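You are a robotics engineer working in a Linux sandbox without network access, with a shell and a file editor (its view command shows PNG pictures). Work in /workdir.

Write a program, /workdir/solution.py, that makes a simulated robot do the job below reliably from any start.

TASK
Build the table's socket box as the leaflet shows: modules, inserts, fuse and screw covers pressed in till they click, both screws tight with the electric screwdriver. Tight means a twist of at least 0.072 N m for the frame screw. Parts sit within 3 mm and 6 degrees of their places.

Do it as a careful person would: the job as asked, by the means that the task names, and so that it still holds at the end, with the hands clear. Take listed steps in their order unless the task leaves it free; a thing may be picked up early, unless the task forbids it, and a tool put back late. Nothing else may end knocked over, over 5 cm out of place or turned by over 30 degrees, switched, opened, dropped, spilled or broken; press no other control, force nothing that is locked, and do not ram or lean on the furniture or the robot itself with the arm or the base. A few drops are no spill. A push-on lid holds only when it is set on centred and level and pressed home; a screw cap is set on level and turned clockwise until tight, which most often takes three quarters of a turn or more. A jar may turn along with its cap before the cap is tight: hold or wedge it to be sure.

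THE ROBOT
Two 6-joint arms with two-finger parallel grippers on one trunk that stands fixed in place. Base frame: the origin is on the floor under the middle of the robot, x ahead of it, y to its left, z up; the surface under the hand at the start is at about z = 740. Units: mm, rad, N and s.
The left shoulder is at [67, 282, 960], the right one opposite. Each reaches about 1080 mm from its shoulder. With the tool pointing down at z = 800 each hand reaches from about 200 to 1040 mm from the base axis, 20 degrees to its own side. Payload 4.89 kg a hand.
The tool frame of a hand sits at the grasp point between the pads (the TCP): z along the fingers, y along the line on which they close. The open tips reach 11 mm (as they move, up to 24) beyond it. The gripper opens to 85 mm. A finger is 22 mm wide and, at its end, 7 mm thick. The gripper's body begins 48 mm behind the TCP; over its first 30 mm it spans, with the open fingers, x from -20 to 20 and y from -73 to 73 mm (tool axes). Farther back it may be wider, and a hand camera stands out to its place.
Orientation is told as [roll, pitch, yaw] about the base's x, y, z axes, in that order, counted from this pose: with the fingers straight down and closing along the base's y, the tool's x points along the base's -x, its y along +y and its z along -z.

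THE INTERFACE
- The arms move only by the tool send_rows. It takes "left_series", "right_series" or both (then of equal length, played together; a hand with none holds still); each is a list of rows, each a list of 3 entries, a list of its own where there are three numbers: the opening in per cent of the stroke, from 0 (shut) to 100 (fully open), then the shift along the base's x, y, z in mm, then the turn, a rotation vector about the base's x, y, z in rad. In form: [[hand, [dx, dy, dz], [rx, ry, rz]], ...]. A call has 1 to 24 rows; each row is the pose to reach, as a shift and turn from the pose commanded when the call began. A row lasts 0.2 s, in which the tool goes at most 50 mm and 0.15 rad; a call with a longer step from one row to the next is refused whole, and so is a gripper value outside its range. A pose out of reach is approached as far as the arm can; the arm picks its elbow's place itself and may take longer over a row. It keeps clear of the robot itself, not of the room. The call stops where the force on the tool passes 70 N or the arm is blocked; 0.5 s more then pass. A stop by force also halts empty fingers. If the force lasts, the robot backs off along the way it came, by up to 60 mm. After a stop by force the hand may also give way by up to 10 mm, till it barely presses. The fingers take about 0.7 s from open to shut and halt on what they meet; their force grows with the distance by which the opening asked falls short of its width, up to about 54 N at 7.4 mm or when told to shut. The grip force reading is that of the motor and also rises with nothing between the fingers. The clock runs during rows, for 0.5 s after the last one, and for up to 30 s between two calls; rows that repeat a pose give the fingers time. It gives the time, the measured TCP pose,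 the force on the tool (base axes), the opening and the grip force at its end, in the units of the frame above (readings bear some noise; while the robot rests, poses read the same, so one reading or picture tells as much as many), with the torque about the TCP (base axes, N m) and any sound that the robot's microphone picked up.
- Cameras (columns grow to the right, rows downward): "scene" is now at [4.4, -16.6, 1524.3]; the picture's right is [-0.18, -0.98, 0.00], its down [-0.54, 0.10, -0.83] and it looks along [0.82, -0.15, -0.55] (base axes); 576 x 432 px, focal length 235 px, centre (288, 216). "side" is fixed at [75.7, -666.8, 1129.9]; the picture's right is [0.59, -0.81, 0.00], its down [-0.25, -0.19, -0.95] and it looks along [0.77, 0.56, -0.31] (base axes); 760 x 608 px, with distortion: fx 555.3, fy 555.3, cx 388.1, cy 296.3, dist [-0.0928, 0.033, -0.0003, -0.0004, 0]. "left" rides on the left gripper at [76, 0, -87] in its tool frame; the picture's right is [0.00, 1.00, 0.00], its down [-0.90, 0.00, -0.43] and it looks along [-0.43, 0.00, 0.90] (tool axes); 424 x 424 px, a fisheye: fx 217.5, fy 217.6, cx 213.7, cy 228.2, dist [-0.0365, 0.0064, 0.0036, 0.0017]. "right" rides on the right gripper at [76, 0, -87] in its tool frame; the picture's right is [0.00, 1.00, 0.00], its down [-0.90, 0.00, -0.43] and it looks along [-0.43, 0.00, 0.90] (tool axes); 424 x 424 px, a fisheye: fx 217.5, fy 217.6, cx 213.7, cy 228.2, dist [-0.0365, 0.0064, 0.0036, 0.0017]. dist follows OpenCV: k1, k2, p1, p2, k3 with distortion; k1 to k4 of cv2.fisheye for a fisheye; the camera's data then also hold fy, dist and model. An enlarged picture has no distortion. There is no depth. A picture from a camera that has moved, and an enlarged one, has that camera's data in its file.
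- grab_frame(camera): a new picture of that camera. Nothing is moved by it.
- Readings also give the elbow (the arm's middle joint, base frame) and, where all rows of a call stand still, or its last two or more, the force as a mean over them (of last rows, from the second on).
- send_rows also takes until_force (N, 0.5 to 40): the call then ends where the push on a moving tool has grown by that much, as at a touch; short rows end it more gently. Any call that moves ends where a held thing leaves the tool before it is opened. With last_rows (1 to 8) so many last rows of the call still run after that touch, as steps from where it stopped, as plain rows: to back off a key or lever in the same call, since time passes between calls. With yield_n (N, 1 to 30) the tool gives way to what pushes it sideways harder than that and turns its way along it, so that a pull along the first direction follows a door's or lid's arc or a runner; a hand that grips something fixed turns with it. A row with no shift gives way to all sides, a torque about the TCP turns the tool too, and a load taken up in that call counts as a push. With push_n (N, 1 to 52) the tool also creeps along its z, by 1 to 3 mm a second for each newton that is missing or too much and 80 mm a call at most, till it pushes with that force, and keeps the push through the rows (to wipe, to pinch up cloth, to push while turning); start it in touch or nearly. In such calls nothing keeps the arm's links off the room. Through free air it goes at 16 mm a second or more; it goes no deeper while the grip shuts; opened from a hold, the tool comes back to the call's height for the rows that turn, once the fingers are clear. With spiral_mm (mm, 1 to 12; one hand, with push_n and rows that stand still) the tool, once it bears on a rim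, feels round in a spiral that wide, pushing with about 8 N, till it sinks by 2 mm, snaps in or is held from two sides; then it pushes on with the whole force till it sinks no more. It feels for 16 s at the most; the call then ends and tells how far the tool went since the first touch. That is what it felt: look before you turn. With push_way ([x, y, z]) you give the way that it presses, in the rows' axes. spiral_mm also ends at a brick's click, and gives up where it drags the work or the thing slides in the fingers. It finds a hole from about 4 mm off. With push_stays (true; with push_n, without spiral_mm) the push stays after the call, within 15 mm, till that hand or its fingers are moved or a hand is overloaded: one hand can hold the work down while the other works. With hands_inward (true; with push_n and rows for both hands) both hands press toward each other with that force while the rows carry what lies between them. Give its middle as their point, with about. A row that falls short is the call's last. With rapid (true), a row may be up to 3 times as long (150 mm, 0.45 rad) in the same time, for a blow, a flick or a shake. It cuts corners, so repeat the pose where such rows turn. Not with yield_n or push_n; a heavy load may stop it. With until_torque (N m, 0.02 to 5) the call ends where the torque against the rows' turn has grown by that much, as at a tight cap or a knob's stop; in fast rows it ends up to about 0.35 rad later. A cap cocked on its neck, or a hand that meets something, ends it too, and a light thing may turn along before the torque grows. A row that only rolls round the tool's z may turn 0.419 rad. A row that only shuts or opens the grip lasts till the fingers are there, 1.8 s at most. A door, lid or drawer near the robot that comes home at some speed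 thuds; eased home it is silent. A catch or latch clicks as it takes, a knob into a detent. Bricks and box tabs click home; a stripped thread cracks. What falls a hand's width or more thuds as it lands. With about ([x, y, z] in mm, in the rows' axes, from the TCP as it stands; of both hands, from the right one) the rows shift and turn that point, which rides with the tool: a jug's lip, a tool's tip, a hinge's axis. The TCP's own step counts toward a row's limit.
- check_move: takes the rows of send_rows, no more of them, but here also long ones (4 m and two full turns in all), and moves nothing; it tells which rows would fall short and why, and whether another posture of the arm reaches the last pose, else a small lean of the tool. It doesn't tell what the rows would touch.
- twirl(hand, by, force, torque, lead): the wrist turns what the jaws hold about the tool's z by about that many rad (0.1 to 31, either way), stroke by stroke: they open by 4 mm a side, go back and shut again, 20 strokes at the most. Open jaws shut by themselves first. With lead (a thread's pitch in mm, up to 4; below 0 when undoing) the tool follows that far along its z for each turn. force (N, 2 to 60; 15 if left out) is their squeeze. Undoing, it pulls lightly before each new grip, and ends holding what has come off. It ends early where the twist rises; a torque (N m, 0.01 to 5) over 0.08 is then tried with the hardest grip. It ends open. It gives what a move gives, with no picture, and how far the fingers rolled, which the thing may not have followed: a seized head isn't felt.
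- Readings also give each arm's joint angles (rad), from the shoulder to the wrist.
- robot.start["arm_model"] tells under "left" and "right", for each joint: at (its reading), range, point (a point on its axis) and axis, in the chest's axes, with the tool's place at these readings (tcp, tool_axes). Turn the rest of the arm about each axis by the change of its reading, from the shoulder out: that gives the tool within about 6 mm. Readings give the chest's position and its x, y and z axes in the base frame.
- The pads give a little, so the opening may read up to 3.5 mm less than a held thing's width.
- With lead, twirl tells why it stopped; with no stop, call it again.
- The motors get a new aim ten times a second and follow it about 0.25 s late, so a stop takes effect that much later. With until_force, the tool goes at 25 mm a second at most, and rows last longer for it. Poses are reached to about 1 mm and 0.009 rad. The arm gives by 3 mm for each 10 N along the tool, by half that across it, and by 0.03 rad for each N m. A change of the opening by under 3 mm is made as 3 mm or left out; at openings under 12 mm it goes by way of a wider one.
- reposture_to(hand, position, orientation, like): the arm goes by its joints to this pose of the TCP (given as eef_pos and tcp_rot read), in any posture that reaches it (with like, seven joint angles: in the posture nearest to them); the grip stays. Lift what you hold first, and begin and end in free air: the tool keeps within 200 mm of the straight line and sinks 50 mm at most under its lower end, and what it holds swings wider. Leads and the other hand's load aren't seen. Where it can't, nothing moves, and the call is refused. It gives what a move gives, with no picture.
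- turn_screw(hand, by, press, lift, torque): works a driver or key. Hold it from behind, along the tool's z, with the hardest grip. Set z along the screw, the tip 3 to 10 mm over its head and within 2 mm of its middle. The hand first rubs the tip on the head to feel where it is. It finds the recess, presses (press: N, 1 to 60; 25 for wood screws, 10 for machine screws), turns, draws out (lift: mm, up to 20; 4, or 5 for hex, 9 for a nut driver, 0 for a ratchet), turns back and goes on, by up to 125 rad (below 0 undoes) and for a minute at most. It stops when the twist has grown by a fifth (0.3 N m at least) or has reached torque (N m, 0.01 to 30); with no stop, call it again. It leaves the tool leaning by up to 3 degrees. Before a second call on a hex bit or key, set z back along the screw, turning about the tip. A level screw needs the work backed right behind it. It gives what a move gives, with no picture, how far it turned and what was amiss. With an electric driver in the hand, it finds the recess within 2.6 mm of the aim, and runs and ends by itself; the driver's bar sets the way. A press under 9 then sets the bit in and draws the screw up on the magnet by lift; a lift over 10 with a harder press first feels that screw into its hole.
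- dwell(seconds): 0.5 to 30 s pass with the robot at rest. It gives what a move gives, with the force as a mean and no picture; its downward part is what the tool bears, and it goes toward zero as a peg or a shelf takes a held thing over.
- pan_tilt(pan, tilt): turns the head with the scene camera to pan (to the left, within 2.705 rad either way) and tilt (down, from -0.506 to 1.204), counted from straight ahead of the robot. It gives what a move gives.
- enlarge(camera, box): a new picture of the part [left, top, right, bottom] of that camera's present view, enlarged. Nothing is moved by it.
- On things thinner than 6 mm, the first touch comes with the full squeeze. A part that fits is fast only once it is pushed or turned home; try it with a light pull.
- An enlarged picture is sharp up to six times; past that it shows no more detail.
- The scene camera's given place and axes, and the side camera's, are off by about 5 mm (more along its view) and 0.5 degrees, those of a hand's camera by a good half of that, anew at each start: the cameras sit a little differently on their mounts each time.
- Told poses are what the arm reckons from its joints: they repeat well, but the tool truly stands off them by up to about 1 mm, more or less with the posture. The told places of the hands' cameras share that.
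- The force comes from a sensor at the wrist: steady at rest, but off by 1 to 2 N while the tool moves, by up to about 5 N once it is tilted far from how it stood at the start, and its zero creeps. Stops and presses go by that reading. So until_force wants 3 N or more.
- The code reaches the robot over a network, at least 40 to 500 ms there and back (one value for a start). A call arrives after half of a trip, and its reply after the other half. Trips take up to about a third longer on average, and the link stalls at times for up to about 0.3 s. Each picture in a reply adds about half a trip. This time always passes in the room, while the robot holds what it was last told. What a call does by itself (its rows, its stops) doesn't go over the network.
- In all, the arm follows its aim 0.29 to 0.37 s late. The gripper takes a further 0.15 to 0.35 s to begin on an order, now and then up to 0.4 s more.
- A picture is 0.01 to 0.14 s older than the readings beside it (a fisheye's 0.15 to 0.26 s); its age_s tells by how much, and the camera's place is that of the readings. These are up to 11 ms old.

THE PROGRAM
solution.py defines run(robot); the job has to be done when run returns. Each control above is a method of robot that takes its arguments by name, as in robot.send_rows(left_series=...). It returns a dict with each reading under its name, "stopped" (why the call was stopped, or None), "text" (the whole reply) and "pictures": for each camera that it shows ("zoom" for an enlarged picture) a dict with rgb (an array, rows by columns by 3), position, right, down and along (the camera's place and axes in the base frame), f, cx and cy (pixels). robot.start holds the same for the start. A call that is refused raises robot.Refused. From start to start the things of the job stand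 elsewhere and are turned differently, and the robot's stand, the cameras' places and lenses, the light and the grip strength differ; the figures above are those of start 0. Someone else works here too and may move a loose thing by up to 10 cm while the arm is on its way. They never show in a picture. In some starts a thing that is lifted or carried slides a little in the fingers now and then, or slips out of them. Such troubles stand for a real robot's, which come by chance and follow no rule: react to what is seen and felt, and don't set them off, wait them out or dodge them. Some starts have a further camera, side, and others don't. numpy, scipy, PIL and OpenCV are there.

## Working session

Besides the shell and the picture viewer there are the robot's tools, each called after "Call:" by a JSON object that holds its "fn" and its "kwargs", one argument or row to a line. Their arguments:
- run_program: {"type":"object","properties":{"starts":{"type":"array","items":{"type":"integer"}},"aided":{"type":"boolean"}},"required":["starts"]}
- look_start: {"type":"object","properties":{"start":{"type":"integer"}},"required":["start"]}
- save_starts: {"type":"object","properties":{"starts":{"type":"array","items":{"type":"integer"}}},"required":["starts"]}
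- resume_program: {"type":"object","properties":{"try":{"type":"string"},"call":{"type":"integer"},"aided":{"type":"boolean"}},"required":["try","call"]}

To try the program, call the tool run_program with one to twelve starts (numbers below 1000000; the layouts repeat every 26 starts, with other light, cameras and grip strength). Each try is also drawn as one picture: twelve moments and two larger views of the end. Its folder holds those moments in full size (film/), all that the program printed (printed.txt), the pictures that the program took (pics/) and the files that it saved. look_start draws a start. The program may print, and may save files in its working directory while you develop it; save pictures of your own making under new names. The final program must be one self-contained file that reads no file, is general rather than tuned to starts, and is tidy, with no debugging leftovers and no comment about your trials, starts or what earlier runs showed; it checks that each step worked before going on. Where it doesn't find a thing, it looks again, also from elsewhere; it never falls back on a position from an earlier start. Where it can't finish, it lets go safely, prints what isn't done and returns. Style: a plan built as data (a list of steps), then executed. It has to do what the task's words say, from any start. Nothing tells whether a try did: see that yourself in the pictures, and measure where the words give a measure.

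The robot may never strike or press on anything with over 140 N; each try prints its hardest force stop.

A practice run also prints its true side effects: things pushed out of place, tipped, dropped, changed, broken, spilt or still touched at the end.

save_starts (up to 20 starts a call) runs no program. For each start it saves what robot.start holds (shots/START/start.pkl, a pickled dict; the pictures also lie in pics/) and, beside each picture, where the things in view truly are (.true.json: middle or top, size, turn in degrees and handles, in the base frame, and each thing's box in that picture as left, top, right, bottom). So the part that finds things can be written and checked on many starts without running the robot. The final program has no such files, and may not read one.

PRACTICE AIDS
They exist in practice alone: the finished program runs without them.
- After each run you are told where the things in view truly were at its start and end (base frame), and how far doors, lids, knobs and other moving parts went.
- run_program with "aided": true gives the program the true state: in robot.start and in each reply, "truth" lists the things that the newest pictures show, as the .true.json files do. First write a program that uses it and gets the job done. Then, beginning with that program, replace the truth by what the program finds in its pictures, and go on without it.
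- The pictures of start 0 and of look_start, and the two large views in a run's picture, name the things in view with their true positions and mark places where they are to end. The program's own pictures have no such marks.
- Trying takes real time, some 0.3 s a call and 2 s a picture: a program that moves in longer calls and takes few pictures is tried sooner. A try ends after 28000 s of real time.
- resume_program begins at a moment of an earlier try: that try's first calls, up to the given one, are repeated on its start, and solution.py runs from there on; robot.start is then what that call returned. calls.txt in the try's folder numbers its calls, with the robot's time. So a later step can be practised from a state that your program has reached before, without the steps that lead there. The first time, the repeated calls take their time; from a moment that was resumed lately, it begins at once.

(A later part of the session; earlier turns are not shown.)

```bash
cd /workdir && cat src/05_dev.py src/10_geometry.py src/20_robot.py src/50_motion.py
```

```text
VERBOSE = 1
DEBUG = []
def note(text, level=1):
    if level <= VERBOSE: print(text)
def describe(m):
    def lean(t): return round(math.degrees(math.acos(min(1,-t[2,2])))*(1 if t[2,0]>=0 else -1))
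    return f"{m.side[0]} w{m.grasp.widths:.0f} {lean(m.source@m.grasp.tools)}>{lean(m.target@m.grasp.tools)} c{m.cost:.1f}"+("" if m.arrives else f" via {m.target[:2,3].round(0)} z{m.target[2,2]:.0f}")
SHOTS = []
def shot(label, view, shape, guess, place):
    import pickle
    p = view.picture
    im = cv2.resize((255 * (p.rgb / 255.) ** 0.75).astype('u1'), None, fx=1.5, fy=1.5, interpolation=cv2.INTER_CUBIC)
    pts, ac, w = view.outline(shape, place)
    for q, ww in zip(p.project(pts), w):
        cv2.circle(im, tuple(np.round(((q + .5) * 1.5 - .5) * 8).astype(int)), 7, (255, 255, 0) if ww > 0.5 else (0, 255, 255), -1, cv2.LINE_AA, 3)
    im = np.ascontiguousarray(im[::-1, ::-1]); n = len(SHOTS); SHOTS.append(label)
    cv2.putText(im, f'{n} {label}', (4, 22), 0, 0.75, (0, 255, 255), 2)
    cv2.imwrite(f'd{n:03d}.jpg', im[:, :, ::-1], [cv2.IMWRITE_JPEG_QUALITY, 85])
    pickle.dump(dict(label=label, picture=dict(rgb=p.rgb, place=p.place, f=p.f, centre=p.centre, tool=p.tool, opening=p.opening, table=p.table),
                     blockers=(view.blockers.poses, view.blockers.halves), edges=shape.edges.astype('f4'), spots=shape.spots.astype('f4'), colours=shape.colours,
                     boxes=(shape.boxes.poses, shape.boxes.halves), guess=guess, place=place), open(f'd{n:03d}.pkl', 'wb'))
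    return n
def note(text, level=1):
    open('trace.txt', 'a').write(text + '\n')
    if level <= VERBOSE: print(text)
def trace(arm, goal, rows, options):
    note(f"      {arm.side[0]} n{len(rows)} d{np.round(rows[-1][1], 1)} at {arm.tool[:3, 3].round(1)} err {(arm.tool - goal)[:3, 3].round(2)} {(1000 * turn_vector(arm.tool[:3, :3] @ goal[:3, :3].T)).round(0)} F{arm.force.round(0)} w{arm.opening} {options or ''} {arm.stopped or ''} {[l for l in arm.text.splitlines() if l.startswith('heard')] or ''}", 9)
class Counting:
    def __init__(s, robot, n=0): s._r, s.n, s.start, s.Refused, s.last = robot, n, robot.start, robot.Refused, robot.start
    def __getattr__(s, name):
        f = getattr(s._r, name)
        def g(**k):
            r = f(**k); s.n += 1; s.last = r
            for t in r.get('truth') or []: TRUTH[t['name'] + str(t.get('id', ''))] = t
            return r
        return g
TRUTH = {}
def checkpoint(b, label):
    import pickle
    n = b.arms['left'].robot.n
    st = dict(things={k: (None if t.base is None else getattr(t.base, 'name', None) or t.base.side, t.seat) for k, t in b.things.items()},
              arms={s: {k: (v.name if k == 'held' and v else v) for k, v in a.__dict__.items() if k != 'robot'} for s, a in b.arms.items()},
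              on_table=b.top.on_table, n=n, head=dict(b.head.whole.__dict__), flags={k: {f: v for f, v in t.__dict__.items() if f not in ('kind', 'base', 'seat')} for k, t in b.things.items()})
    pickle.dump(st, open(f'ck{n}.pkl', 'wb')); note(f'ck {n} {label}', 2)
def restore(robot, run, n):
    import pickle, glob
    st = pickle.load(open(glob.glob(f"/workdir/runs/{run}/ck{n}.pkl")[-1], 'rb'))
    robot = Counting(robot, n)
    b = Bench.__new__(Bench); b.things = {k: Thing(k) for k in THINGS}; b.arms = {}
    for s, d in st['arms'].items():
        a = b.arms[s] = Arm.__new__(Arm); a.__dict__.update(d); a.robot = robot; a.heard = ''; a.torque = getattr(a, 'torque', np.zeros(3)); a.held = a.held and b.things[a.held]
    for k, (base, seat) in st['things'].items():
        b[k].base, b[k].seat = base and (b.things.get(base) or b.arms[base]), seat
    for k, f in st.get('flags', {}).items(): b[k].__dict__.update(f)
    import re
    lay = int(re.search(r'start(\d+)', run).group(1))
    b.head = Head.__new__(Head); b.head.robot = robot
    if 'head' in st: b.head.whole = st['head']
    else:
        lens = pickle.load(open(f'/workdir/shots/{lay}/start.pkl', 'rb'))['pictures']['scene']
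        b.head.whole = Picture(np.asarray(lens["rgb"]), camera_place(lens), lens["f"], np.array([lens["cx"], lens["cy"]]))
    if isinstance(b.head.whole, dict): b.head.whole = Picture(**b.head.whole)
    b.top = TopView.__new__(TopView); b.top.on_table = st['on_table']
    return b
def true_of(arm, thing, place):
    ts = arm.robot.last.get('truth') or []
    ts = [t for t in ts if 'centre' in t]
    if not ts: return ''
    t = min(ts, key=lambda t: np.linalg.norm(np.array(t['centre']) - place[:3, 3]))
    d = np.array(t['centre']) - place[:3, 3]
    return f"true-est {d.round(1)} tilt {t.get('tilt')}/{np.degrees(np.arccos(np.clip(place[2, 2], -1, 1))):.0f}" if np.linalg.norm(d) < 25 else ''
import itertools
import math
from collections import Counter
from contextlib import suppress
from dataclasses import dataclass, field
from functools import lru_cache

import cv2
import numpy as np
from scipy.spatial.transform import Rotation

cv2.setNumThreads(1)

# ----------------------------------------------------------------------------
# Geometry: poses are 4 x 4 matrices in the base frame, in mm and rad
# ----------------------------------------------------------------------------

X, Y, Z = np.eye(3)
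TABLE = 740.0


class Trouble(Exception):
    """A step did not go as planned; the caller may look again and retry."""


def unit(v):
    v = np.asarray(v, float)
    return v / np.maximum(np.linalg.norm(v, axis=-1, keepdims=True), 1e-12)


def turn(vector):
    return Rotation.from_rotvec(np.asarray(vector, float)).as_matrix()


def turn_vector(matrix):
    return Rotation.from_matrix(matrix).as_rotvec()


def pose(position=(0, 0, 0), axes=None):
    position = np.asarray(position, float)
    axes = np.eye(3) if axes is None else np.asarray(axes, float)
    out = np.zeros(np.broadcast_shapes(position.shape[:-1], axes.shape[:-2]) + (4, 4))
    out[..., :3, :3], out[..., :3, 3], out[..., 3, 3] = axes, position, 1
    return out


def inverse(t):
    back = np.swapaxes(t[..., :3, :3], -1, -2)
    return pose(-(back @ t[..., :3, 3:])[..., 0], back)


def apply(t, points):
    return np.asarray(points, float) @ np.swapaxes(t[..., :3, :3], -1, -2) + t[..., None, :3, 3]


def point_of(t, point):
    return t[..., :3, :3] @ np.asarray(point, float) + t[..., :3, 3]


def shifted(t, shift):
    return pose(t[..., :3, 3] + shift, t[..., :3, :3])


def twisted(t, twist, pivot):
    """The pose t, turned about the pivot and shifted; twist = (shift, turn)."""
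    spin = turn(twist[3:])
    return pose(spin @ (t[:3, 3] - pivot) + pivot + twist[:3], spin @ t[:3, :3])


def between(a, b, share):
    """The pose that lies this share of the way from a to b."""
    twist = np.concatenate([b[:3, 3] - a[:3, 3], turn_vector(b[:3, :3] @ a[:3, :3].T)])
    return twisted(a, share * twist, a[:3, 3])


def gap(a, b):
    """Distance and angle between two poses."""
    return (np.linalg.norm(a[:3, 3] - b[:3, 3]),
            np.linalg.norm(turn_vector(a[:3, :3] @ b[:3, :3].T)))


def heading(angle):
    return np.stack([np.cos(angle), np.sin(angle), np.zeros_like(angle)], -1)


def tool_axes(closing, pointing):
    """Tool axes from the fingers' closing line and the way they point."""
    closing, pointing = np.broadcast_arrays(unit(closing), unit(pointing))
    return np.stack([np.cross(closing, pointing), closing, pointing], -1)


DOWN = tool_axes(Y, -Z)


# ----------------------------------------------------------------------------
# The robot: kinematics, body, motion and cameras
# ----------------------------------------------------------------------------

SIDES = {"right": 1.0, "left": -1.0}
ARM_BASE = np.array([60.0, -420.0, 960.0])      # of the right arm; the left is its mirror image
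UPPER_ARM, FOREARM, SIDE_STEP, WRIST_LINK, TOOL_LENGTH = 425.0, 392.0, 134.0, 100.0, 242.0
MAX_STRETCH, MAX_ROLL = 808.0, 2.95
STROKE, PAD_HALF = 85.0, 11.0


def tip_length(opening):
    """How far the finger tips reach beyond the TCP at this opening."""
    return math.sqrt(57.15 ** 2 - (opening / 2 - 5.5) ** 2) - 32.3


class Posture:
    """The arm's posture for one or many tool poses, elbow up and wrist ahead."""

    def __init__(self, side, tools):
        flip = np.array([1, SIDES[side], 1])
        pointing, back = tools[..., :3, 2] * flip, tools[..., :3, 0] * flip
        wrist = tools[..., :3, 3] * flip - TOOL_LENGTH * pointing - ARM_BASE
        radius = np.maximum(np.hypot(wrist[..., 0], wrist[..., 1]), SIDE_STEP + 1)
        swing = np.arctan2(wrist[..., 1], wrist[..., 0]) - np.arcsin(SIDE_STEP / radius)
        ahead, inward = heading(swing), heading(swing + math.pi / 2)
        link = unit(np.cross(pointing, inward))
        knuckle = wrist - WRIST_LINK * link
        out, up = (knuckle * ahead).sum(-1), knuckle[..., 2]
        self.stretch = np.hypot(out, up)
        cosine = (UPPER_ARM ** 2 + self.stretch ** 2 - FOREARM ** 2) / (2 * UPPER_ARM * self.stretch)
        lift = np.arctan2(up, out) + np.arccos(np.clip(cosine, -1, 1))
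        elbow = UPPER_ARM * (np.cos(lift)[..., None] * ahead + np.sin(lift)[..., None] * Z)
        self.roll = np.arctan2(-(back * np.cross(pointing, link)).sum(-1), -(back * link).sum(-1))
        pitch = np.arctan2(link[..., 2], (link * ahead).sum(-1))
        self.ok = ((self.stretch < MAX_STRETCH) & (out > 180) & (np.abs(self.roll) < MAX_ROLL)
                   & (np.abs((pointing * inward).sum(-1)) < 0.9) & (pitch > -1.1) & (pitch < 1.5))
        forearm_end = knuckle - SIDE_STEP * inward
        joints = [wrist, wrist - 30 * pointing, wrist - 50 * link, knuckle + 25 * inward,
                  knuckle - 20 * inward, knuckle - 75 * inward]
        joints += [forearm_end + (elbow - forearm_end) * k for k in (0, 0.12, 0.24, 0.36, 0.5)]
        self.centres = (np.stack(joints, -2) + ARM_BASE) * flip
        self.radii = np.array([45, 45, 45, 50, 50, 50, 52, 50, 50, 50, 50.0])


def rolled_tools(side, positions, pointings, rolls):
    """Tool poses from their places, the way they point and the last joint's angle."""
    pointings = unit(pointings)
    tools = pose(positions, tool_axes(np.cross(pointings, X + 0.3 * Z), pointings))
    extra = (rolls - Posture(side, tools).roll) * SIDES[side]
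    return tools @ pose(axes=turn(extra[..., None] * Z))


@lru_cache(None)
def hand_balls(opening):
    """The gripper as balls (x, y, z, radius) in the tool frame; the first 28 are the pads."""
    half, tip, balls = opening / 2, tip_length(opening), []
    for sign in (-1, 1):
        for y in (half + 1.5, half + 5.5):
            balls += [(x, sign * y, tip - 1.5, 1.5) for x in (-9.9, 0, 9.9)]
            balls += [(x, sign * y, tip - z, 1.5) for x in (-9.9, 9.9) for z in (10, 20)]
    crank = 0.56 - math.asin((half - 5.5) / 57.15)
    coupler = np.linspace((half + 25.5, tip - 51), (30.6 + 31.8 * math.cos(crank), 31.8 * math.sin(crank) - 83.3), 5)
    for sign in (-1, 1):
        balls += [(x, sign * (half + 8), tip - z, 5) for x in (-5, 5) for z in (11, 21, 31)]
        balls += [(x, sign * (half + 7.5), tip - 44.5, 8) for x in (-13, 0, 13)]
        balls += [(x, sign * y, z, 10) for x in (-7, 7) for y, z in coupler]
    balls += [(0, 0, -72, 24), (0, -24, -80, 22), (0, 24, -80, 22), (-42, 0, -98, 21)]
    balls += [(0, 0, z, 42) for z in (-128, -160, -195)]
    balls += [(82, 0, -98, 23), (52, 0, -113, 12)]
    return np.array(balls, float)


@dataclass
class Picture:
    """An undistorted picture; `place` is the camera's pose (x right, y down, z along)."""
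    rgb: np.ndarray
    place: np.ndarray
    f: float
    centre: np.ndarray
    tool: np.ndarray = None         # the pose and opening of the hand that took it
    opening: float = STROKE
    table: np.ndarray = None        # the table's colour as this camera sees it
    cache: dict = field(default_factory=dict)

    @property
    def eye(self):
        return self.place[:3, 3]

    def project(self, points):
        local = (np.asarray(points, float) - self.eye) @ self.place[:3, :3]
        return self.f * local[..., :2] / np.maximum(local[..., 2:], 1.0) + self.centre

    def inside(self, pixels, border=3):
        size = np.array(self.rgb.shape[1::-1])
        return ((pixels >= border) & (pixels < size - 1 - border)).all(-1)

    def scale(self, point):
        """Pixels to the millimetre at this point."""
        return self.f / max((point - self.eye) @ self.place[:3, 2], 1.0)


def ask(robot, control, **arguments):
    try:
        return getattr(robot, control)(**arguments)
    except robot.Refused as refusal:
        raise Trouble(f"{control} was refused ({refusal})") from None


def camera_place(data):
    axes = np.stack([data["right"], data["down"], data["along"]], 1)
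    return pose(data["position"], Rotation.from_matrix(axes).as_matrix())


class Arm:
    """One arm, with its gripper and its camera."""

    def __init__(self, robot, side):
        self.robot, self.side = robot, side
        self.lens = robot.start["pictures"][side]
        self.asked_opening = STROKE
        self.heard = ""
        self._read(robot.start)
        self.aim, self.readings = self.tool, 1
        self.mount = inverse(self.tool) @ camera_place(self.lens)
        self.camera_fix = np.eye(4)         # from the told to the true place of the camera
        self.table = None                   # the table's colour as this camera sees it
        self.held = None                    # the thing between the fingers

    @property
    def place(self):
        return self.tool

    def _read(self, reply):
        get = lambda name: reply[f"{self.side}_{name}"]
        self.tool = pose(get("eef_pos"), Rotation.from_euler("xyz", get("tcp_rot")).as_matrix() @ DOWN)
        self.force, self.torque = np.array(get("wrist_force")), np.array(get("wrist_torque"))
        self.opening = get("grip_width")
        self.stopped = reply["stopped"]
        self.text = reply["text"]  # dev
        self.heard += "".join(line for line in reply["text"].split("\n") if line.startswith("heard"))

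    def send(self, tools, **options):
        """Plays these tool poses as rows; False if the call was stopped."""
        while len(tools):
            part, tools = tools[:20], tools[20:]
            rows = [[round(100 * self.asked_opening / STROKE, 2),
                     (t[:3, 3] - self.aim[:3, 3]).round(3).tolist(),
                     turn_vector(t[:3, :3] @ self.aim[:3, :3].T).round(5).tolist()] for t in part]
            self._read(ask(self.robot, "send_rows", **{f"{self.side}_series": rows}, **options))
            trace(self, part[-1], rows, options)
            # The commanded pose isn't told: the readings since the last stop are averaged for it.
            distance, angle = gap(part[-1], self.tool)
            lost = self.stopped or "push_n" in options or distance > 2.5 or angle > 0.03
            self.readings = 1 if lost else min(self.readings + 1, 6)
            self.aim = between(part[-1], self.tool, 1 / self.readings)
            if self.stopped and (self.held or "left the tool" not in self.stopped):
                return False
            if self.stopped:        # the hand has only come clear of a thing, and goes on
                tools = [*part[np.argmin([np.dot(gap(t, self.tool), (1, 300)) for t in part]):], *tools]
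        return True

    def line(self, goal, step=30.0, **options):
        """Moves straight to the goal, by rows of at most `step` mm."""
        distance, angle = gap(goal, self.aim)
        count = max(1, math.ceil(distance / step), math.ceil(angle / 0.12))
        return self.send([between(self.aim, goal, (k + 1) / count) for k in range(count)] + [goal], **options)

    def reach(self, goal, step=10.0):
        """Moves straight to the goal, also out of a push, in which the arm has given way."""
        for _ in range(10):
            if not self.line(goal, step):
                break
            if gap(goal, self.tool)[0] < 2.5:
                return
        raise Trouble(f"the {self.side} arm did not get through ({self.stopped})")

    def rise(self, height, step=10.0):
        self.reach(shifted(self.aim, height * Z), step)

    def feel(self, depth, step=1.5, force=4.0):
        """Goes gently down by `depth` mm; True if it touched something on the way."""
        return not self.line(shifted(self.aim, -depth * Z), step, until_force=force)

    def touch(self, depth, step=1.5, force=3.0):
        """The tool's height where it meets something within `depth` mm, felt till that repeats; else None."""
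        goal, lowest = shifted(self.aim, -depth * Z), np.inf
        while not self.line(goal, step, until_force=force) or self.tool[2, 3] > goal[2, 3] + 2.5:
            if self.tool[2, 3] > lowest - 0.5:
                return min(lowest, self.tool[2, 3])
            lowest, step = self.tool[2, 3], 0.6
        return None

    def push(self, force, rows=5, **options):
        """Presses straight down with this force."""
        self.send([self.aim] * rows, push_n=force, push_way=[0, 0, -1], **options)

    def grip(self, opening):
        """Opens or shuts the fingers, and gives the width that they come to."""
        self.asked_opening = float(np.clip(opening, 0, STROKE))
        self.send([self.aim])
        return self.opening

    def camera(self, tool):
        return tool @ self.mount @ self.camera_fix

    def photo(self, point, radius):
        """An enlarged picture of the ball with this radius round the point."""
        local = point_of(inverse(self.camera(self.tool)), point)
        angle = math.atan2(math.hypot(*local[:2]), local[2])
        half = np.clip(self.lens["f"] * math.atan(radius / np.linalg.norm(local)), 36, 110)
        away = min(self.lens["f"] * angle * (1 - 0.035 * angle ** 2), 215 - 1.3 * half)
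        spot = away * unit(local[:2]) + [self.lens["cx"], self.lens["cy"]]
        spot = np.clip(spot, half, np.array(self.lens["rgb"].shape[1::-1]) - half)
        box = [int(v) for v in (*(spot - half), *(spot + half))]
        data = ask(self.robot, "enlarge", camera=self.side, box=box)["pictures"]["zoom"]
        return Picture(np.asarray(data["rgb"]), self.camera(self.tool), data["f"],
                       np.array([data["cx"], data["cy"]]) - 0.5, self.tool, self.opening, self.table)


class Head:
    """The head's camera, which is never turned."""

    def __init__(self, robot):
        self.robot, lens = robot, robot.start["pictures"]["scene"]
        self.whole = Picture(np.asarray(lens["rgb"]), camera_place(lens), lens["f"], np.array([lens["cx"], lens["cy"]]))

    def photo(self, point, arm):
        """An enlarged picture of what lies round the point, where this arm works."""
        half = np.array([44, 33])
        spot = np.clip(self.whole.project(point), half, self.whole.rgb.shape[1::-1] - half)
        box = [int(v) for v in (*(spot - half), *(spot + half))]
        data = ask(self.robot, "enlarge", camera="scene", box=box)["pictures"]["zoom"]
        rgb = np.asarray(data["rgb"])
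        return Picture(rgb, camera_place(data), data["f"], np.array([data["cx"], data["cy"]]) - 0.5,
                       arm.tool, arm.opening, np.median(rgb[::4, ::4], (0, 1)) + 3)


# ----------------------------------------------------------------------------
# Moving clear of things
# ----------------------------------------------------------------------------

ROOM_HALF_WIDTH = 770.0


def balls_floor(tool, balls):
    """The height of the hand's lowest point."""
    return (apply(tool, balls[:, :3])[:, 2] - balls[:, 3]).min()


def gaps(centres, radii, boxes):
    """For each set of balls, how near it comes to a box, to the table or to the room's sides."""
    if not centres.size:
        return np.zeros(centres.shape[:-2])
    nearest = np.minimum(centres[..., 2] - TABLE, ROOM_HALF_WIDTH - np.abs(centres[..., 1]))
    limit = (nearest - radii).min(-1, keepdims=True).clip(0, 36) + radii
    return (np.minimum(nearest, boxes.near(centres, limit.max()).distance(centres, limit)) - radii).min(-1)


def clearance(side, tools, balls, boxes):
    """How near the arm comes to things at each tool pose; minus infinity where it doesn't reach."""
    posture = Posture(side, tools)
    ok, out = posture.ok, np.full(len(tools), -np.inf)
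    out[ok] = np.minimum(gaps(apply(tools[ok], balls[:, :3]), balls[:, 3], boxes),
                         gaps(posture.centres[ok], posture.radii, boxes))
    return out


def route(side, start, goal, balls, boxes, height, vias):
    """Rows that lead to the goal clear of everything, slowly where things are near, and if they can, over the vias.

    On its way across, the hand keeps `height` mm over the table, above things that may have been moved.
    """
    ends = np.stack([start, goal])
    rolls, room = Posture(side, ends).roll, clearance(side, ends, balls, boxes).clip((-40, -3), 12)
    turning = abs(rolls[1] - rolls[0]) + np.linalg.norm(goal[:3, 2] - start[:3, 2])
    homeward = unit((ARM_BASE * [1, SIDES[side], 1] - ends[:, :3, 3]) * [1, 1, 0])
    pulls = [(0, 0)] + [pair for pull in (25, 70, 150, 260) for pair in ((pull, pull), (pull, 0), (0, pull))]
    detours = [(rise, (0, 0), 0, vias) for rise in (0, 12, 25, 45, 70) if len(vias)]
    for veer in (0, 0.8, -0.8, 1.6, -1.6):
        detours += sorted(itertools.product((0, 12, 25, 45, 70, 110, 160, 230, 300), pulls[veer != 0:], [veer], [()]),
                          key=lambda detour: detour[0] + 1.2 * max(detour[1]))
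    for narrow, (rise, pull, veer, stations) in itertools.product((0, 60), detours):
        first, last = ends[:, :3, 3] + np.array(pull)[:, None] * homeward @ turn(veer * Z)
        level = max(min(first[2], last[2]), TABLE + height) + rise
        over = np.array([first, *((x, y, level) for x, y in stations), last])
        over[:, 2] = np.maximum(over[:, 2], level)
        corners = np.stack([start[:3, 3], *over, goal[:3, 3]])
        lengths = np.linalg.norm(np.diff(corners, axis=0), axis=1) + 1e-3
        lengths[1:-1] *= 1 + 120 * turning / lengths[1:-1].sum()
        marks = np.concatenate([[0], lengths.cumsum()])
        along = np.linspace(0, marks[-1], int(marks[-1] / 4) + 2)
        share = np.interp(along, marks[[1, -2]], (0, 1))
        places = np.stack([np.interp(along, marks, column) for column in corners.T], 1)
        tools = rolled_tools(side, places, start[:3, 2] + share[:, None] * (goal[:3, 2] - start[:3, 2]),
                             rolls[0] + share * (rolls[1] - rolls[0]))
        widening = 0.15 * np.maximum(along - narrow, 0)
        wanted = np.minimum(np.minimum(room[0] + widening, room[1] + widening[::-1]), 12) - 1 - narrow / 60
        check = (along > 8) if not Posture(side, start).ok else along >= 0
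        if (clearance(side, tools[check][::5], balls, boxes) < wanted[check][::5]).any():
            continue
        free = clearance(side, tools, balls, boxes)
        if (free >= wanted)[check].all():
            steps = np.linalg.norm(np.diff(places, axis=0), axis=1)
            turns = np.linalg.norm(turn_vector(tools[1:, :3, :3] @ tools[:-1, :3, :3].swapaxes(1, 2)), axis=1)
            pace = np.clip(1.2 * np.maximum(free[1:], 0), 10, 42)
            time = np.concatenate([[0], np.maximum(steps / pace, turns / 0.115).cumsum()])
            rows = np.searchsorted(time, np.linspace(0, time[-1], math.ceil(time[-1]) + 1)[1:-1])
            return [*tools[rows], goal, goal]
    return None


@lru_cache(None)
def leanings():
    """Tool axes in every direction, upright or leaning about the fingers' closing line."""
    yaws, tilts = np.radians(np.arange(0, 360, 15)), np.radians(np.arange(-45, 61, 15))
    return (turn(yaws[:, None] * Z)[:, None] @ turn(tilts[:, None] * Y) @ DOWN).reshape(-1, 3, 3)
```

```bash
cd /workdir && cat src/35_parts.py
```

```text
# ----------------------------------------------------------------------------
# The parts. Each stands in its own frame as it does in the finished box:
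# x to the right as seen from the FRONT label, z up, the origin in its middle
# ----------------------------------------------------------------------------

BAYS = 49.0 * (np.arange(6) - 2.5)
SCREW_X, POCKET_X, FUSE_X, SLOT_X = 155.0, 10.5, 11.0, 173.5
SCREW_TOP = 9.5     # how high the top of a screw's head is over its middle
RECESS = 2.8        # how deep the driver's bit goes into that
CATCH = 3.55        # a loose insert stands higher than this over its own pocket, and lower over another
DECALS = {"blue": (3.7, 4.4), "yellow": (3.7, 4.4), "purple": (2.2, 3.0), "green": (2.7, 2.7)}     # a point on each outline
LEFT_INSERTS = {"grey carrier": "blue insert", "beige carrier": "purple insert"}


def housing_shape():
    end = np.array([(179, -28), (179, -10.5), (173.5, -10.5), (173.5, -15.5), (164.5, -15.5),
                    (164.5, 15.5), (173.5, 15.5), (173.5, 10.5), (179, 10.5), (179, 28)])
    outline = np.vstack([end, -end])
    shape = Shape(2.0).solid((-179, -28, -20), (179, 28, -12))
    for a, b, normal in shape.sides(outline, 20):
        shape.edge(a, b, Z, normal, inset=0.3)
    shape.walls(rectangle(179, 28), -20, 20, None).face(outline, 20, "aluminium")
    for x in BAYS:
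        shape.mark(rectangle(23, 23, x), 20, "aluminium", hole=True)
    for x in BAYS[1:] - 24.5:
        shape.solid((x - 1.5, -28, -20), (x + 1.5, 28, 20))
    for sign in (-1, 1):
        shape.mark(circle(2.7, sign * SCREW_X), 20, hole=True)
        shape.solid((-179, sign * 23, -20), (179, sign * 28, 20))
        shape.solid((sign * 145.5, -28, -20), (sign * 179, 28, 20))
    for x in (-139, -145, -133, -87, -81, -75):
        shape.tell((x, -28, 2.5), -Y, "label").tell((-x, 28, 2.5), Y, "not label")
    return shape


def frame_shape():
    shape = Shape(2.0).prism(rectangle(179, 28), -5.5, 5.5, "black", 0.6)
    window = rectangle(146.5, 23.4)
    shape.mark(window, 5.5, hole=True).rim(window, -5.5, -1, -1)
    for sign in (-1, 1):
        shape.mark(circle(3.25, sign * SCREW_X), 5.5, hole=True)
        shape.solid((-179, sign * 23.4, -5.5), (179, sign * 28, 5.5))
        shape.solid((sign * 146.5, -28, -5.5), (sign * 179, 28, 5.5))
        for x in np.linspace(-140, 140, 40):
            shape.spot((x, sign * 25.6, 5.5), Z, "black")
    return shape


def module_shape(colour):
    shape, top, foot = Shape(2.0), rectangle(22.5, 22.5), rectangle(22.2, 22.2)
    shape.rim(top, 22, rounding=0.3).face(top, 22, colour).walls(top, -6.5, 22, colour, 0.3)
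    shape.rim(foot, -22, -1, 1, 1.8).face(foot, -22, colour, -1).walls(foot, -22, -6.5, colour, 1.8)
    return shape.solid((-22.2, -22.2, -22), (22.2, 22.2, 6)).solid((-22.5, -22.5, -6.5), (22.5, 22.5, 22))


def switch_shape():
    shape = module_shape("black").mark(rectangle(7, 13, -10.3), 25, "red")
    for x, y in rectangle(4, 9, -10.3):
        shape.tell((x, y, 25), Z, "red").tell((-x, y, 22), Z, "not red")
    return shape.mark(circle(6.5, FUSE_X), 22, hole=True).solid((-17.3, -13, 22), (-3.3, 13, 25))


def mains_shape():
    shape = module_shape("white").mark(circle(19.5), 22, "white", hole=True)
    shape.boxes = Boxes.between((-22.2, -22.2, -22), (22.2, 22.2, 6.5))
    for angle in np.arange(4) * math.pi / 2:
        shape.solid((19.5, -22.5, -6.5), (22.5, 22.5, 22), turn(angle * Z))
        shape.solid((19.5, -8, 6.5), (23.5, 8, 22), turn((angle + math.pi / 4) * Z))
        shape.tell(9.5 * heading(angle) + 6.5 * Z, Z, "white" if angle % math.pi else "hole")
    for x, y in circle(19.5)[1::3]:
        shape.tell((x, y, 22), Z, "edge")
    return shape


def charger_shape():
    shape = module_shape("teal")
    for y in (-7.7, 7.7):
        shape.mark(rectangle(8, 3, 0, y), 22, "not teal").tell((y, 0, 22), Z, "teal")
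        for x in (-4, 0, 4):
            shape.tell((x, y, 22), Z, "not teal")
    return shape


def carrier_shape(colour):
    shape = module_shape(colour)
    for x in (-POCKET_X, POCKET_X):
        shape.mark(rectangle(7.95, 8.95, x), 22, "hole", hole=True)
        for point in ((x, 8.95, 22), (x, -8.95, 22), (1.757 * x, 4, 22), (1.757 * x, -4, 22)):
            shape.tell(point, Z, "edge")
    return shape


def tee_shape(colour):
    half = np.array([(-8.5, -15), (-0.5, -15), (-0.5, -10), (8.5, -10)])
    shape = Shape(1.2).prism(np.vstack([half, half[::-1] * (1, -1)]), -13, 13, colour, 1.0)
    return shape.solid((-8.5, -15, -13), (-0.5, 15, 13)).solid((-0.5, -10, -13), (8.5, 10, 13))


def inlet_shape():
    shape = tee_shape("black")
    for z in (2.4, 3.4, 4.4):
        shape.tell((8.5, 0, z), X, "edge").tell((8.5, 0, -z), X, "not edge")
    return shape


def insert_shape(colour):
    shape = Shape(1.2).block(7.5, 8.5, -13, 13, colour, 1.3).blank(rectangle(6, 7), 13)
    for (x, y), corner in zip(rectangle(*DECALS[colour]), rectangle(5.5, 6.3)):
        shape.tell((x, y, 13), Z, "edge").tell((x, y, -13), -Z, "not edge").spot((*corner, 13), Z, colour)
    return shape


def fuse_shape():
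    shape = Shape(1.2).turned([(2.7, -12), (4.7, -12), (6, -10.2), (6, 13), (5, 14), (0, 14)], "orange")
    shape.turned([(0, -14), (1.7, -14), (2.7, -13), (2.7, -12)], "steel")
    for x, y in rectangle(0.8, 0.8):
        shape.tell((x, y, 14), Z, "orange").tell((x, y, -14), -Z, "not orange")
    return shape


def screw_shape():
    profile = [(0, -10), (1.6, -10), (2.4, -9), (2.4, 5.8), (4.5, 5.8), (4.5, 8.5), (3.5, 9.5), (0, 9.5)]
    return Shape(0.8).turned(profile, "steel")


def cover_shape():
    return Shape(0.8).turned([(0, -5), (8, -5), (8, 3.5), (4.8, 4.9), (0, 5.5)], "white")


def finger_shape():
    """The two pads of the open gripper, in the tool frame."""
    shape, tip = Shape(1.0), tip_length(STROKE)
    for sign in (-1, 1):
        inner, strip, outer = (sign * (STROKE / 2 + y) for y in (0.44, 2.03, 7.1))
        root = tip - 37.03
        shape.edge((-PAD_HALF, inner, root), (-PAD_HALF, inner, tip - 7), -X, -sign * Y)
        for y in (strip, outer):
            shape.edge((PAD_HALF, y, root), (PAD_HALF, y, tip - 7), X, X)
        shape.edge((PAD_HALF, strip, root), (PAD_HALF, outer, root), X, X, inset=0.5)
        shape.edge((PAD_HALF, inner, tip), (PAD_HALF, outer, tip), X, Z, 4.03, crease=0, inset=0.8)
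    return shape


def leaflet_shape():
    """The lower part of the leaning leaflet; x runs along its foot."""
    back = turn(-0.44 * X)
    sheet = Shape(8.0).edge((-210, 0, 0), (210, 0, 0), -Y, -Y)
    for x in (-210, 210):
        sheet.edge((x, 0, 0), (x, 0, 100), -Y, -Y)
    for x, z in itertools.product(np.linspace(-200, 200, 25), (6, 20, 35)):
        sheet.spot((x, 0, z), -Y, "white")
    shape = Shape(8.0).add(sheet, pose(axes=back)).solid((-212, 0, 29), (212, 60, 297), back)
    return shape.solid((-212, 2, 0), (212, 200, 4)).solid((-212, 12, 0), (212, 200, 25))


def block_shape():
    shape = Shape(3.0).block(57, 17.5, -7.5, 7.5, "wood")
    for x, radius in ((-41.3, 2.7), (0, 2.7), (41.3, 6.3)):
        shape.mark(circle(radius, x), 7.5, hole=True)
    return shape


def stand_shape():
    return Shape(3.0).block(52.5, 35, -35, 35, "wood", 0.3).mark(circle(5.3), 35, hole=True)


BIT = 112.5      # how far the tip of the driver's bit lies under its body


def driver_shape():
    """The electric screwdriver, from the tip of its bit; the red end of its bar points along -y."""
    shape = Shape(2.0).block(20.9, 20.9, BIT, BIT + 108, "orange", 5.7)
    shape.turned([(3, BIT - 25), (6.3, BIT - 25), (14.4, BIT - 16.5), (14.4, BIT)], "black")
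    shape.turned([(3, 7.5), (3, BIT - 25)], "steel").solid((-0.5, -0.5, 0), (0.5, 0.5, 7.5))
    return shape.add(Shape(1.5).block(4, 10, BIT - 13.7, BIT - 5.3, "red", 0.6), pose([0, -21, 0]))


@dataclass
class Hold:
    """Two faces to grip: how far apart, where (a box between them), and how much of them (mm2)."""
    closing: np.ndarray
    width: float
    low: tuple
    high: tuple
    area: float
    cost: float = 0.0


UPRIGHT, ON_ITS_BACK, ON_ITS_SIDE = np.eye(3), turn(math.pi / 2 * Y), turn(math.pi / 2 * X)
END_FOR_END, SCREW_REST = turn(math.pi * X), turn(math.radians(81) * Y)
ANY_SIDE = (UPRIGHT, ON_ITS_BACK, ON_ITS_SIDE, END_FOR_END, ON_ITS_BACK.T, ON_ITS_SIDE.T)


@dataclass(eq=False)
class Kind:
    """One kind of part."""
    shape: Shape
    symmetry: int = 1           # how many turns about its z leave it the same; 0 if it is round
    holds: tuple = ()
    rests: tuple = (UPRIGHT,)   # the ways in which it may lie: first the usual one, then the steadiest
    sink: float = 0.0           # how far it goes down from the rim of its place till it is home
    guided: float = 0.0         # how far of that the fingers must take it
    tops: tuple = ()            # the points at which it is pressed home
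    pressing: float = 0.0       # the opening of the fingers that press it
    clicks: bool = True
    seen: float = 0.5           # the least score of a picture that shows it
    told: float = 0.45          # the least match of its tells when it is the right way round

    def height(self, axes):
        """How high its origin is above the table when it rests with these axes."""
        edges = self.shape.edges
        rounded = edges[:, :3] @ axes[2] - edges[:, 12] * np.linalg.norm(np.cross(edges[:, 3:6], axes[2]), axis=1)
        return -min(rounded.min(), (self.shape.boxes.corners() @ axes[2]).min())

    def rested(self, place):
        """The pose nearest to this one in which it lies still on the table."""
        ups = np.vstack([rest[2] @ self.alike()[:, :3, :3] for rest in self.rests]) @ place[:3, :3].T
        up = ups[ups[:, 2].argmax()]
        axes = turn(unit(np.cross(up, Z)) * math.acos(min(up[2], 1))) @ place[:3, :3]
        return pose([*place[:2, 3], TABLE + self.height(axes)], axes)

    def laid(self, place, rests):
        """Poses in which it lies on the table at this spot, in these ways; the first is nearest to the one given."""
        place, middle = self.rested(place), point_of(place, self.shape.middle)
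        others = [self.rested(pose(middle - rest @ self.shape.middle, rest)) for rest in rests
                  if (self.alike()[:, :3, :3] @ rest[2] @ place[2, :3]).max() < 0.98]
        return [place, *others]

    def swing(self, place):
        """By how much its heading may have been mistaken."""
        if self.symmetry == 0 and abs(place[2, 2]) > 0.9:
            return 0.0
        return math.pi if self.shape.size < 150 else 16 / self.shape.size

    def alike(self):
        """The turns that leave it the same."""
        count = self.symmetry or 24
        return pose(axes=turn(np.arange(count)[:, None] * math.tau / count * Z))


def module(shape, symmetry=2, top=22.0, pressing=0.0):
    holds = (Hold(Y, 45, (-22, 0, -6), (22, 0, 22), 280), Hold(X, 45, (0, -22, -6), (0, 22, 22), 280),
             Hold(Y, 44, (-20, 0, -20), (20, 0, 6), 280, 0.2), Hold(X, 44, (0, -20, -20), (0, 20, 6), 280, 0.2))
    return Kind(shape, symmetry, holds, ANY_SIDE[:8 - 2 * symmetry], sink=32, guided=16, tops=(top * Z,), pressing=pressing)


def tee(shape):
    holds = (Hold(X, 17, (0, -9, -12), (0, 9, 12), 170), Hold(Y, 30, (-8, 0, -12), (-1, 0, 12), 80, 0.1),
             Hold(Y, 20, (1, 0, -12), (8, 0, 12), 80, 0.2), Hold(Z, 26, (-8, -9, 0), (8, 9, 0), 170, 0.1))
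    rests = (UPRIGHT, ON_ITS_BACK.T, ON_ITS_BACK, ON_ITS_SIDE, ON_ITS_SIDE @ turn(-0.507 * Z))
    if shape.tells:     # without them, it is the same either way up
        rests += tuple(rest @ END_FOR_END for rest in (UPRIGHT, *rests[3:]))
    return Kind(shape, 1, holds, rests, sink=26, guided=10, tops=(13 * Z,), clicks=False)


def insert(colour):
    holds = (Hold(Y, 17, (-7, 0, -12), (7, 0, 12), 130), Hold(X, 15, (0, -8, -12), (0, 8, 12), 140),
             Hold(Z, 26, (-7, -8, 0), (7, 8, 0), 150))
    return Kind(insert_shape(colour), 2, holds, (ON_ITS_BACK, UPRIGHT, ON_ITS_SIDE, END_FOR_END),
                sink=23, guided=9, tops=(13 * Z,), told=0.12)


KINDS = {
    "leaflet": Kind(leaflet_shape()),
    "stand": Kind(stand_shape(), 2),
    "block": Kind(block_shape()),
    "driver": Kind(driver_shape(), 1, (Hold(X, 42, (0, -15, BIT + 62), (0, 15, BIT + 102), 600),), sink=65.5, guided=65.5),
    "housing": Kind(housing_shape(), 1,
                    (Hold(Y, 56, (-11, 0, -18), (11, 0, 20), 550), Hold(X, 3, (0, -12, -5), (0, 12, 20), 300, 0.5))),
    "frame": Kind(frame_shape(), 2, (Hold(Y, 56, (44, 0, -5), (66, 0, 5), 200),
                                     *(Hold(Y, 4.6, (44, y, -5), (66, y, 5), 200) for y in (-25.7, 25.7))),
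                  sink=12, guided=12, tops=((-168, 0, 5.5), (168, 0, 5.5)), clicks=False),
    "switch": module(switch_shape(), 1, pressing=32),
    "mains": module(mains_shape(), top=6.5),
    "charger": module(charger_shape()),
    "grey carrier": module(carrier_shape("grey")),
    "beige carrier": module(carrier_shape("beige")),
    "inlet": tee(inlet_shape()),
    "grommet": tee(tee_shape("red")),
    "fuse": Kind(fuse_shape(), 0, (Hold(Y, 12, (0, 0, -10), (0, 0, 13), 11),), (ON_ITS_BACK, END_FOR_END),
                 sink=22, guided=8, tops=(14 * Z,)),
    "cover": Kind(cover_shape(), 0, (Hold(Y, 16, (-1, 0, -4), (1, 0, 3), 18),), (UPRIGHT, ON_ITS_BACK, END_FOR_END),
                  sink=3.7, guided=3.7, tops=(5.5 * Z,)),
    "screw": Kind(screw_shape(), 0, (Hold(Y, 9, (-1.5, 0, 5.5), (1.5, 0, 8.5), 16),), (SCREW_REST, END_FOR_END),
                  sink=11.6, guided=4, seen=0.4),
    **{f"{colour} insert": insert(colour) for colour in DECALS},
}
```

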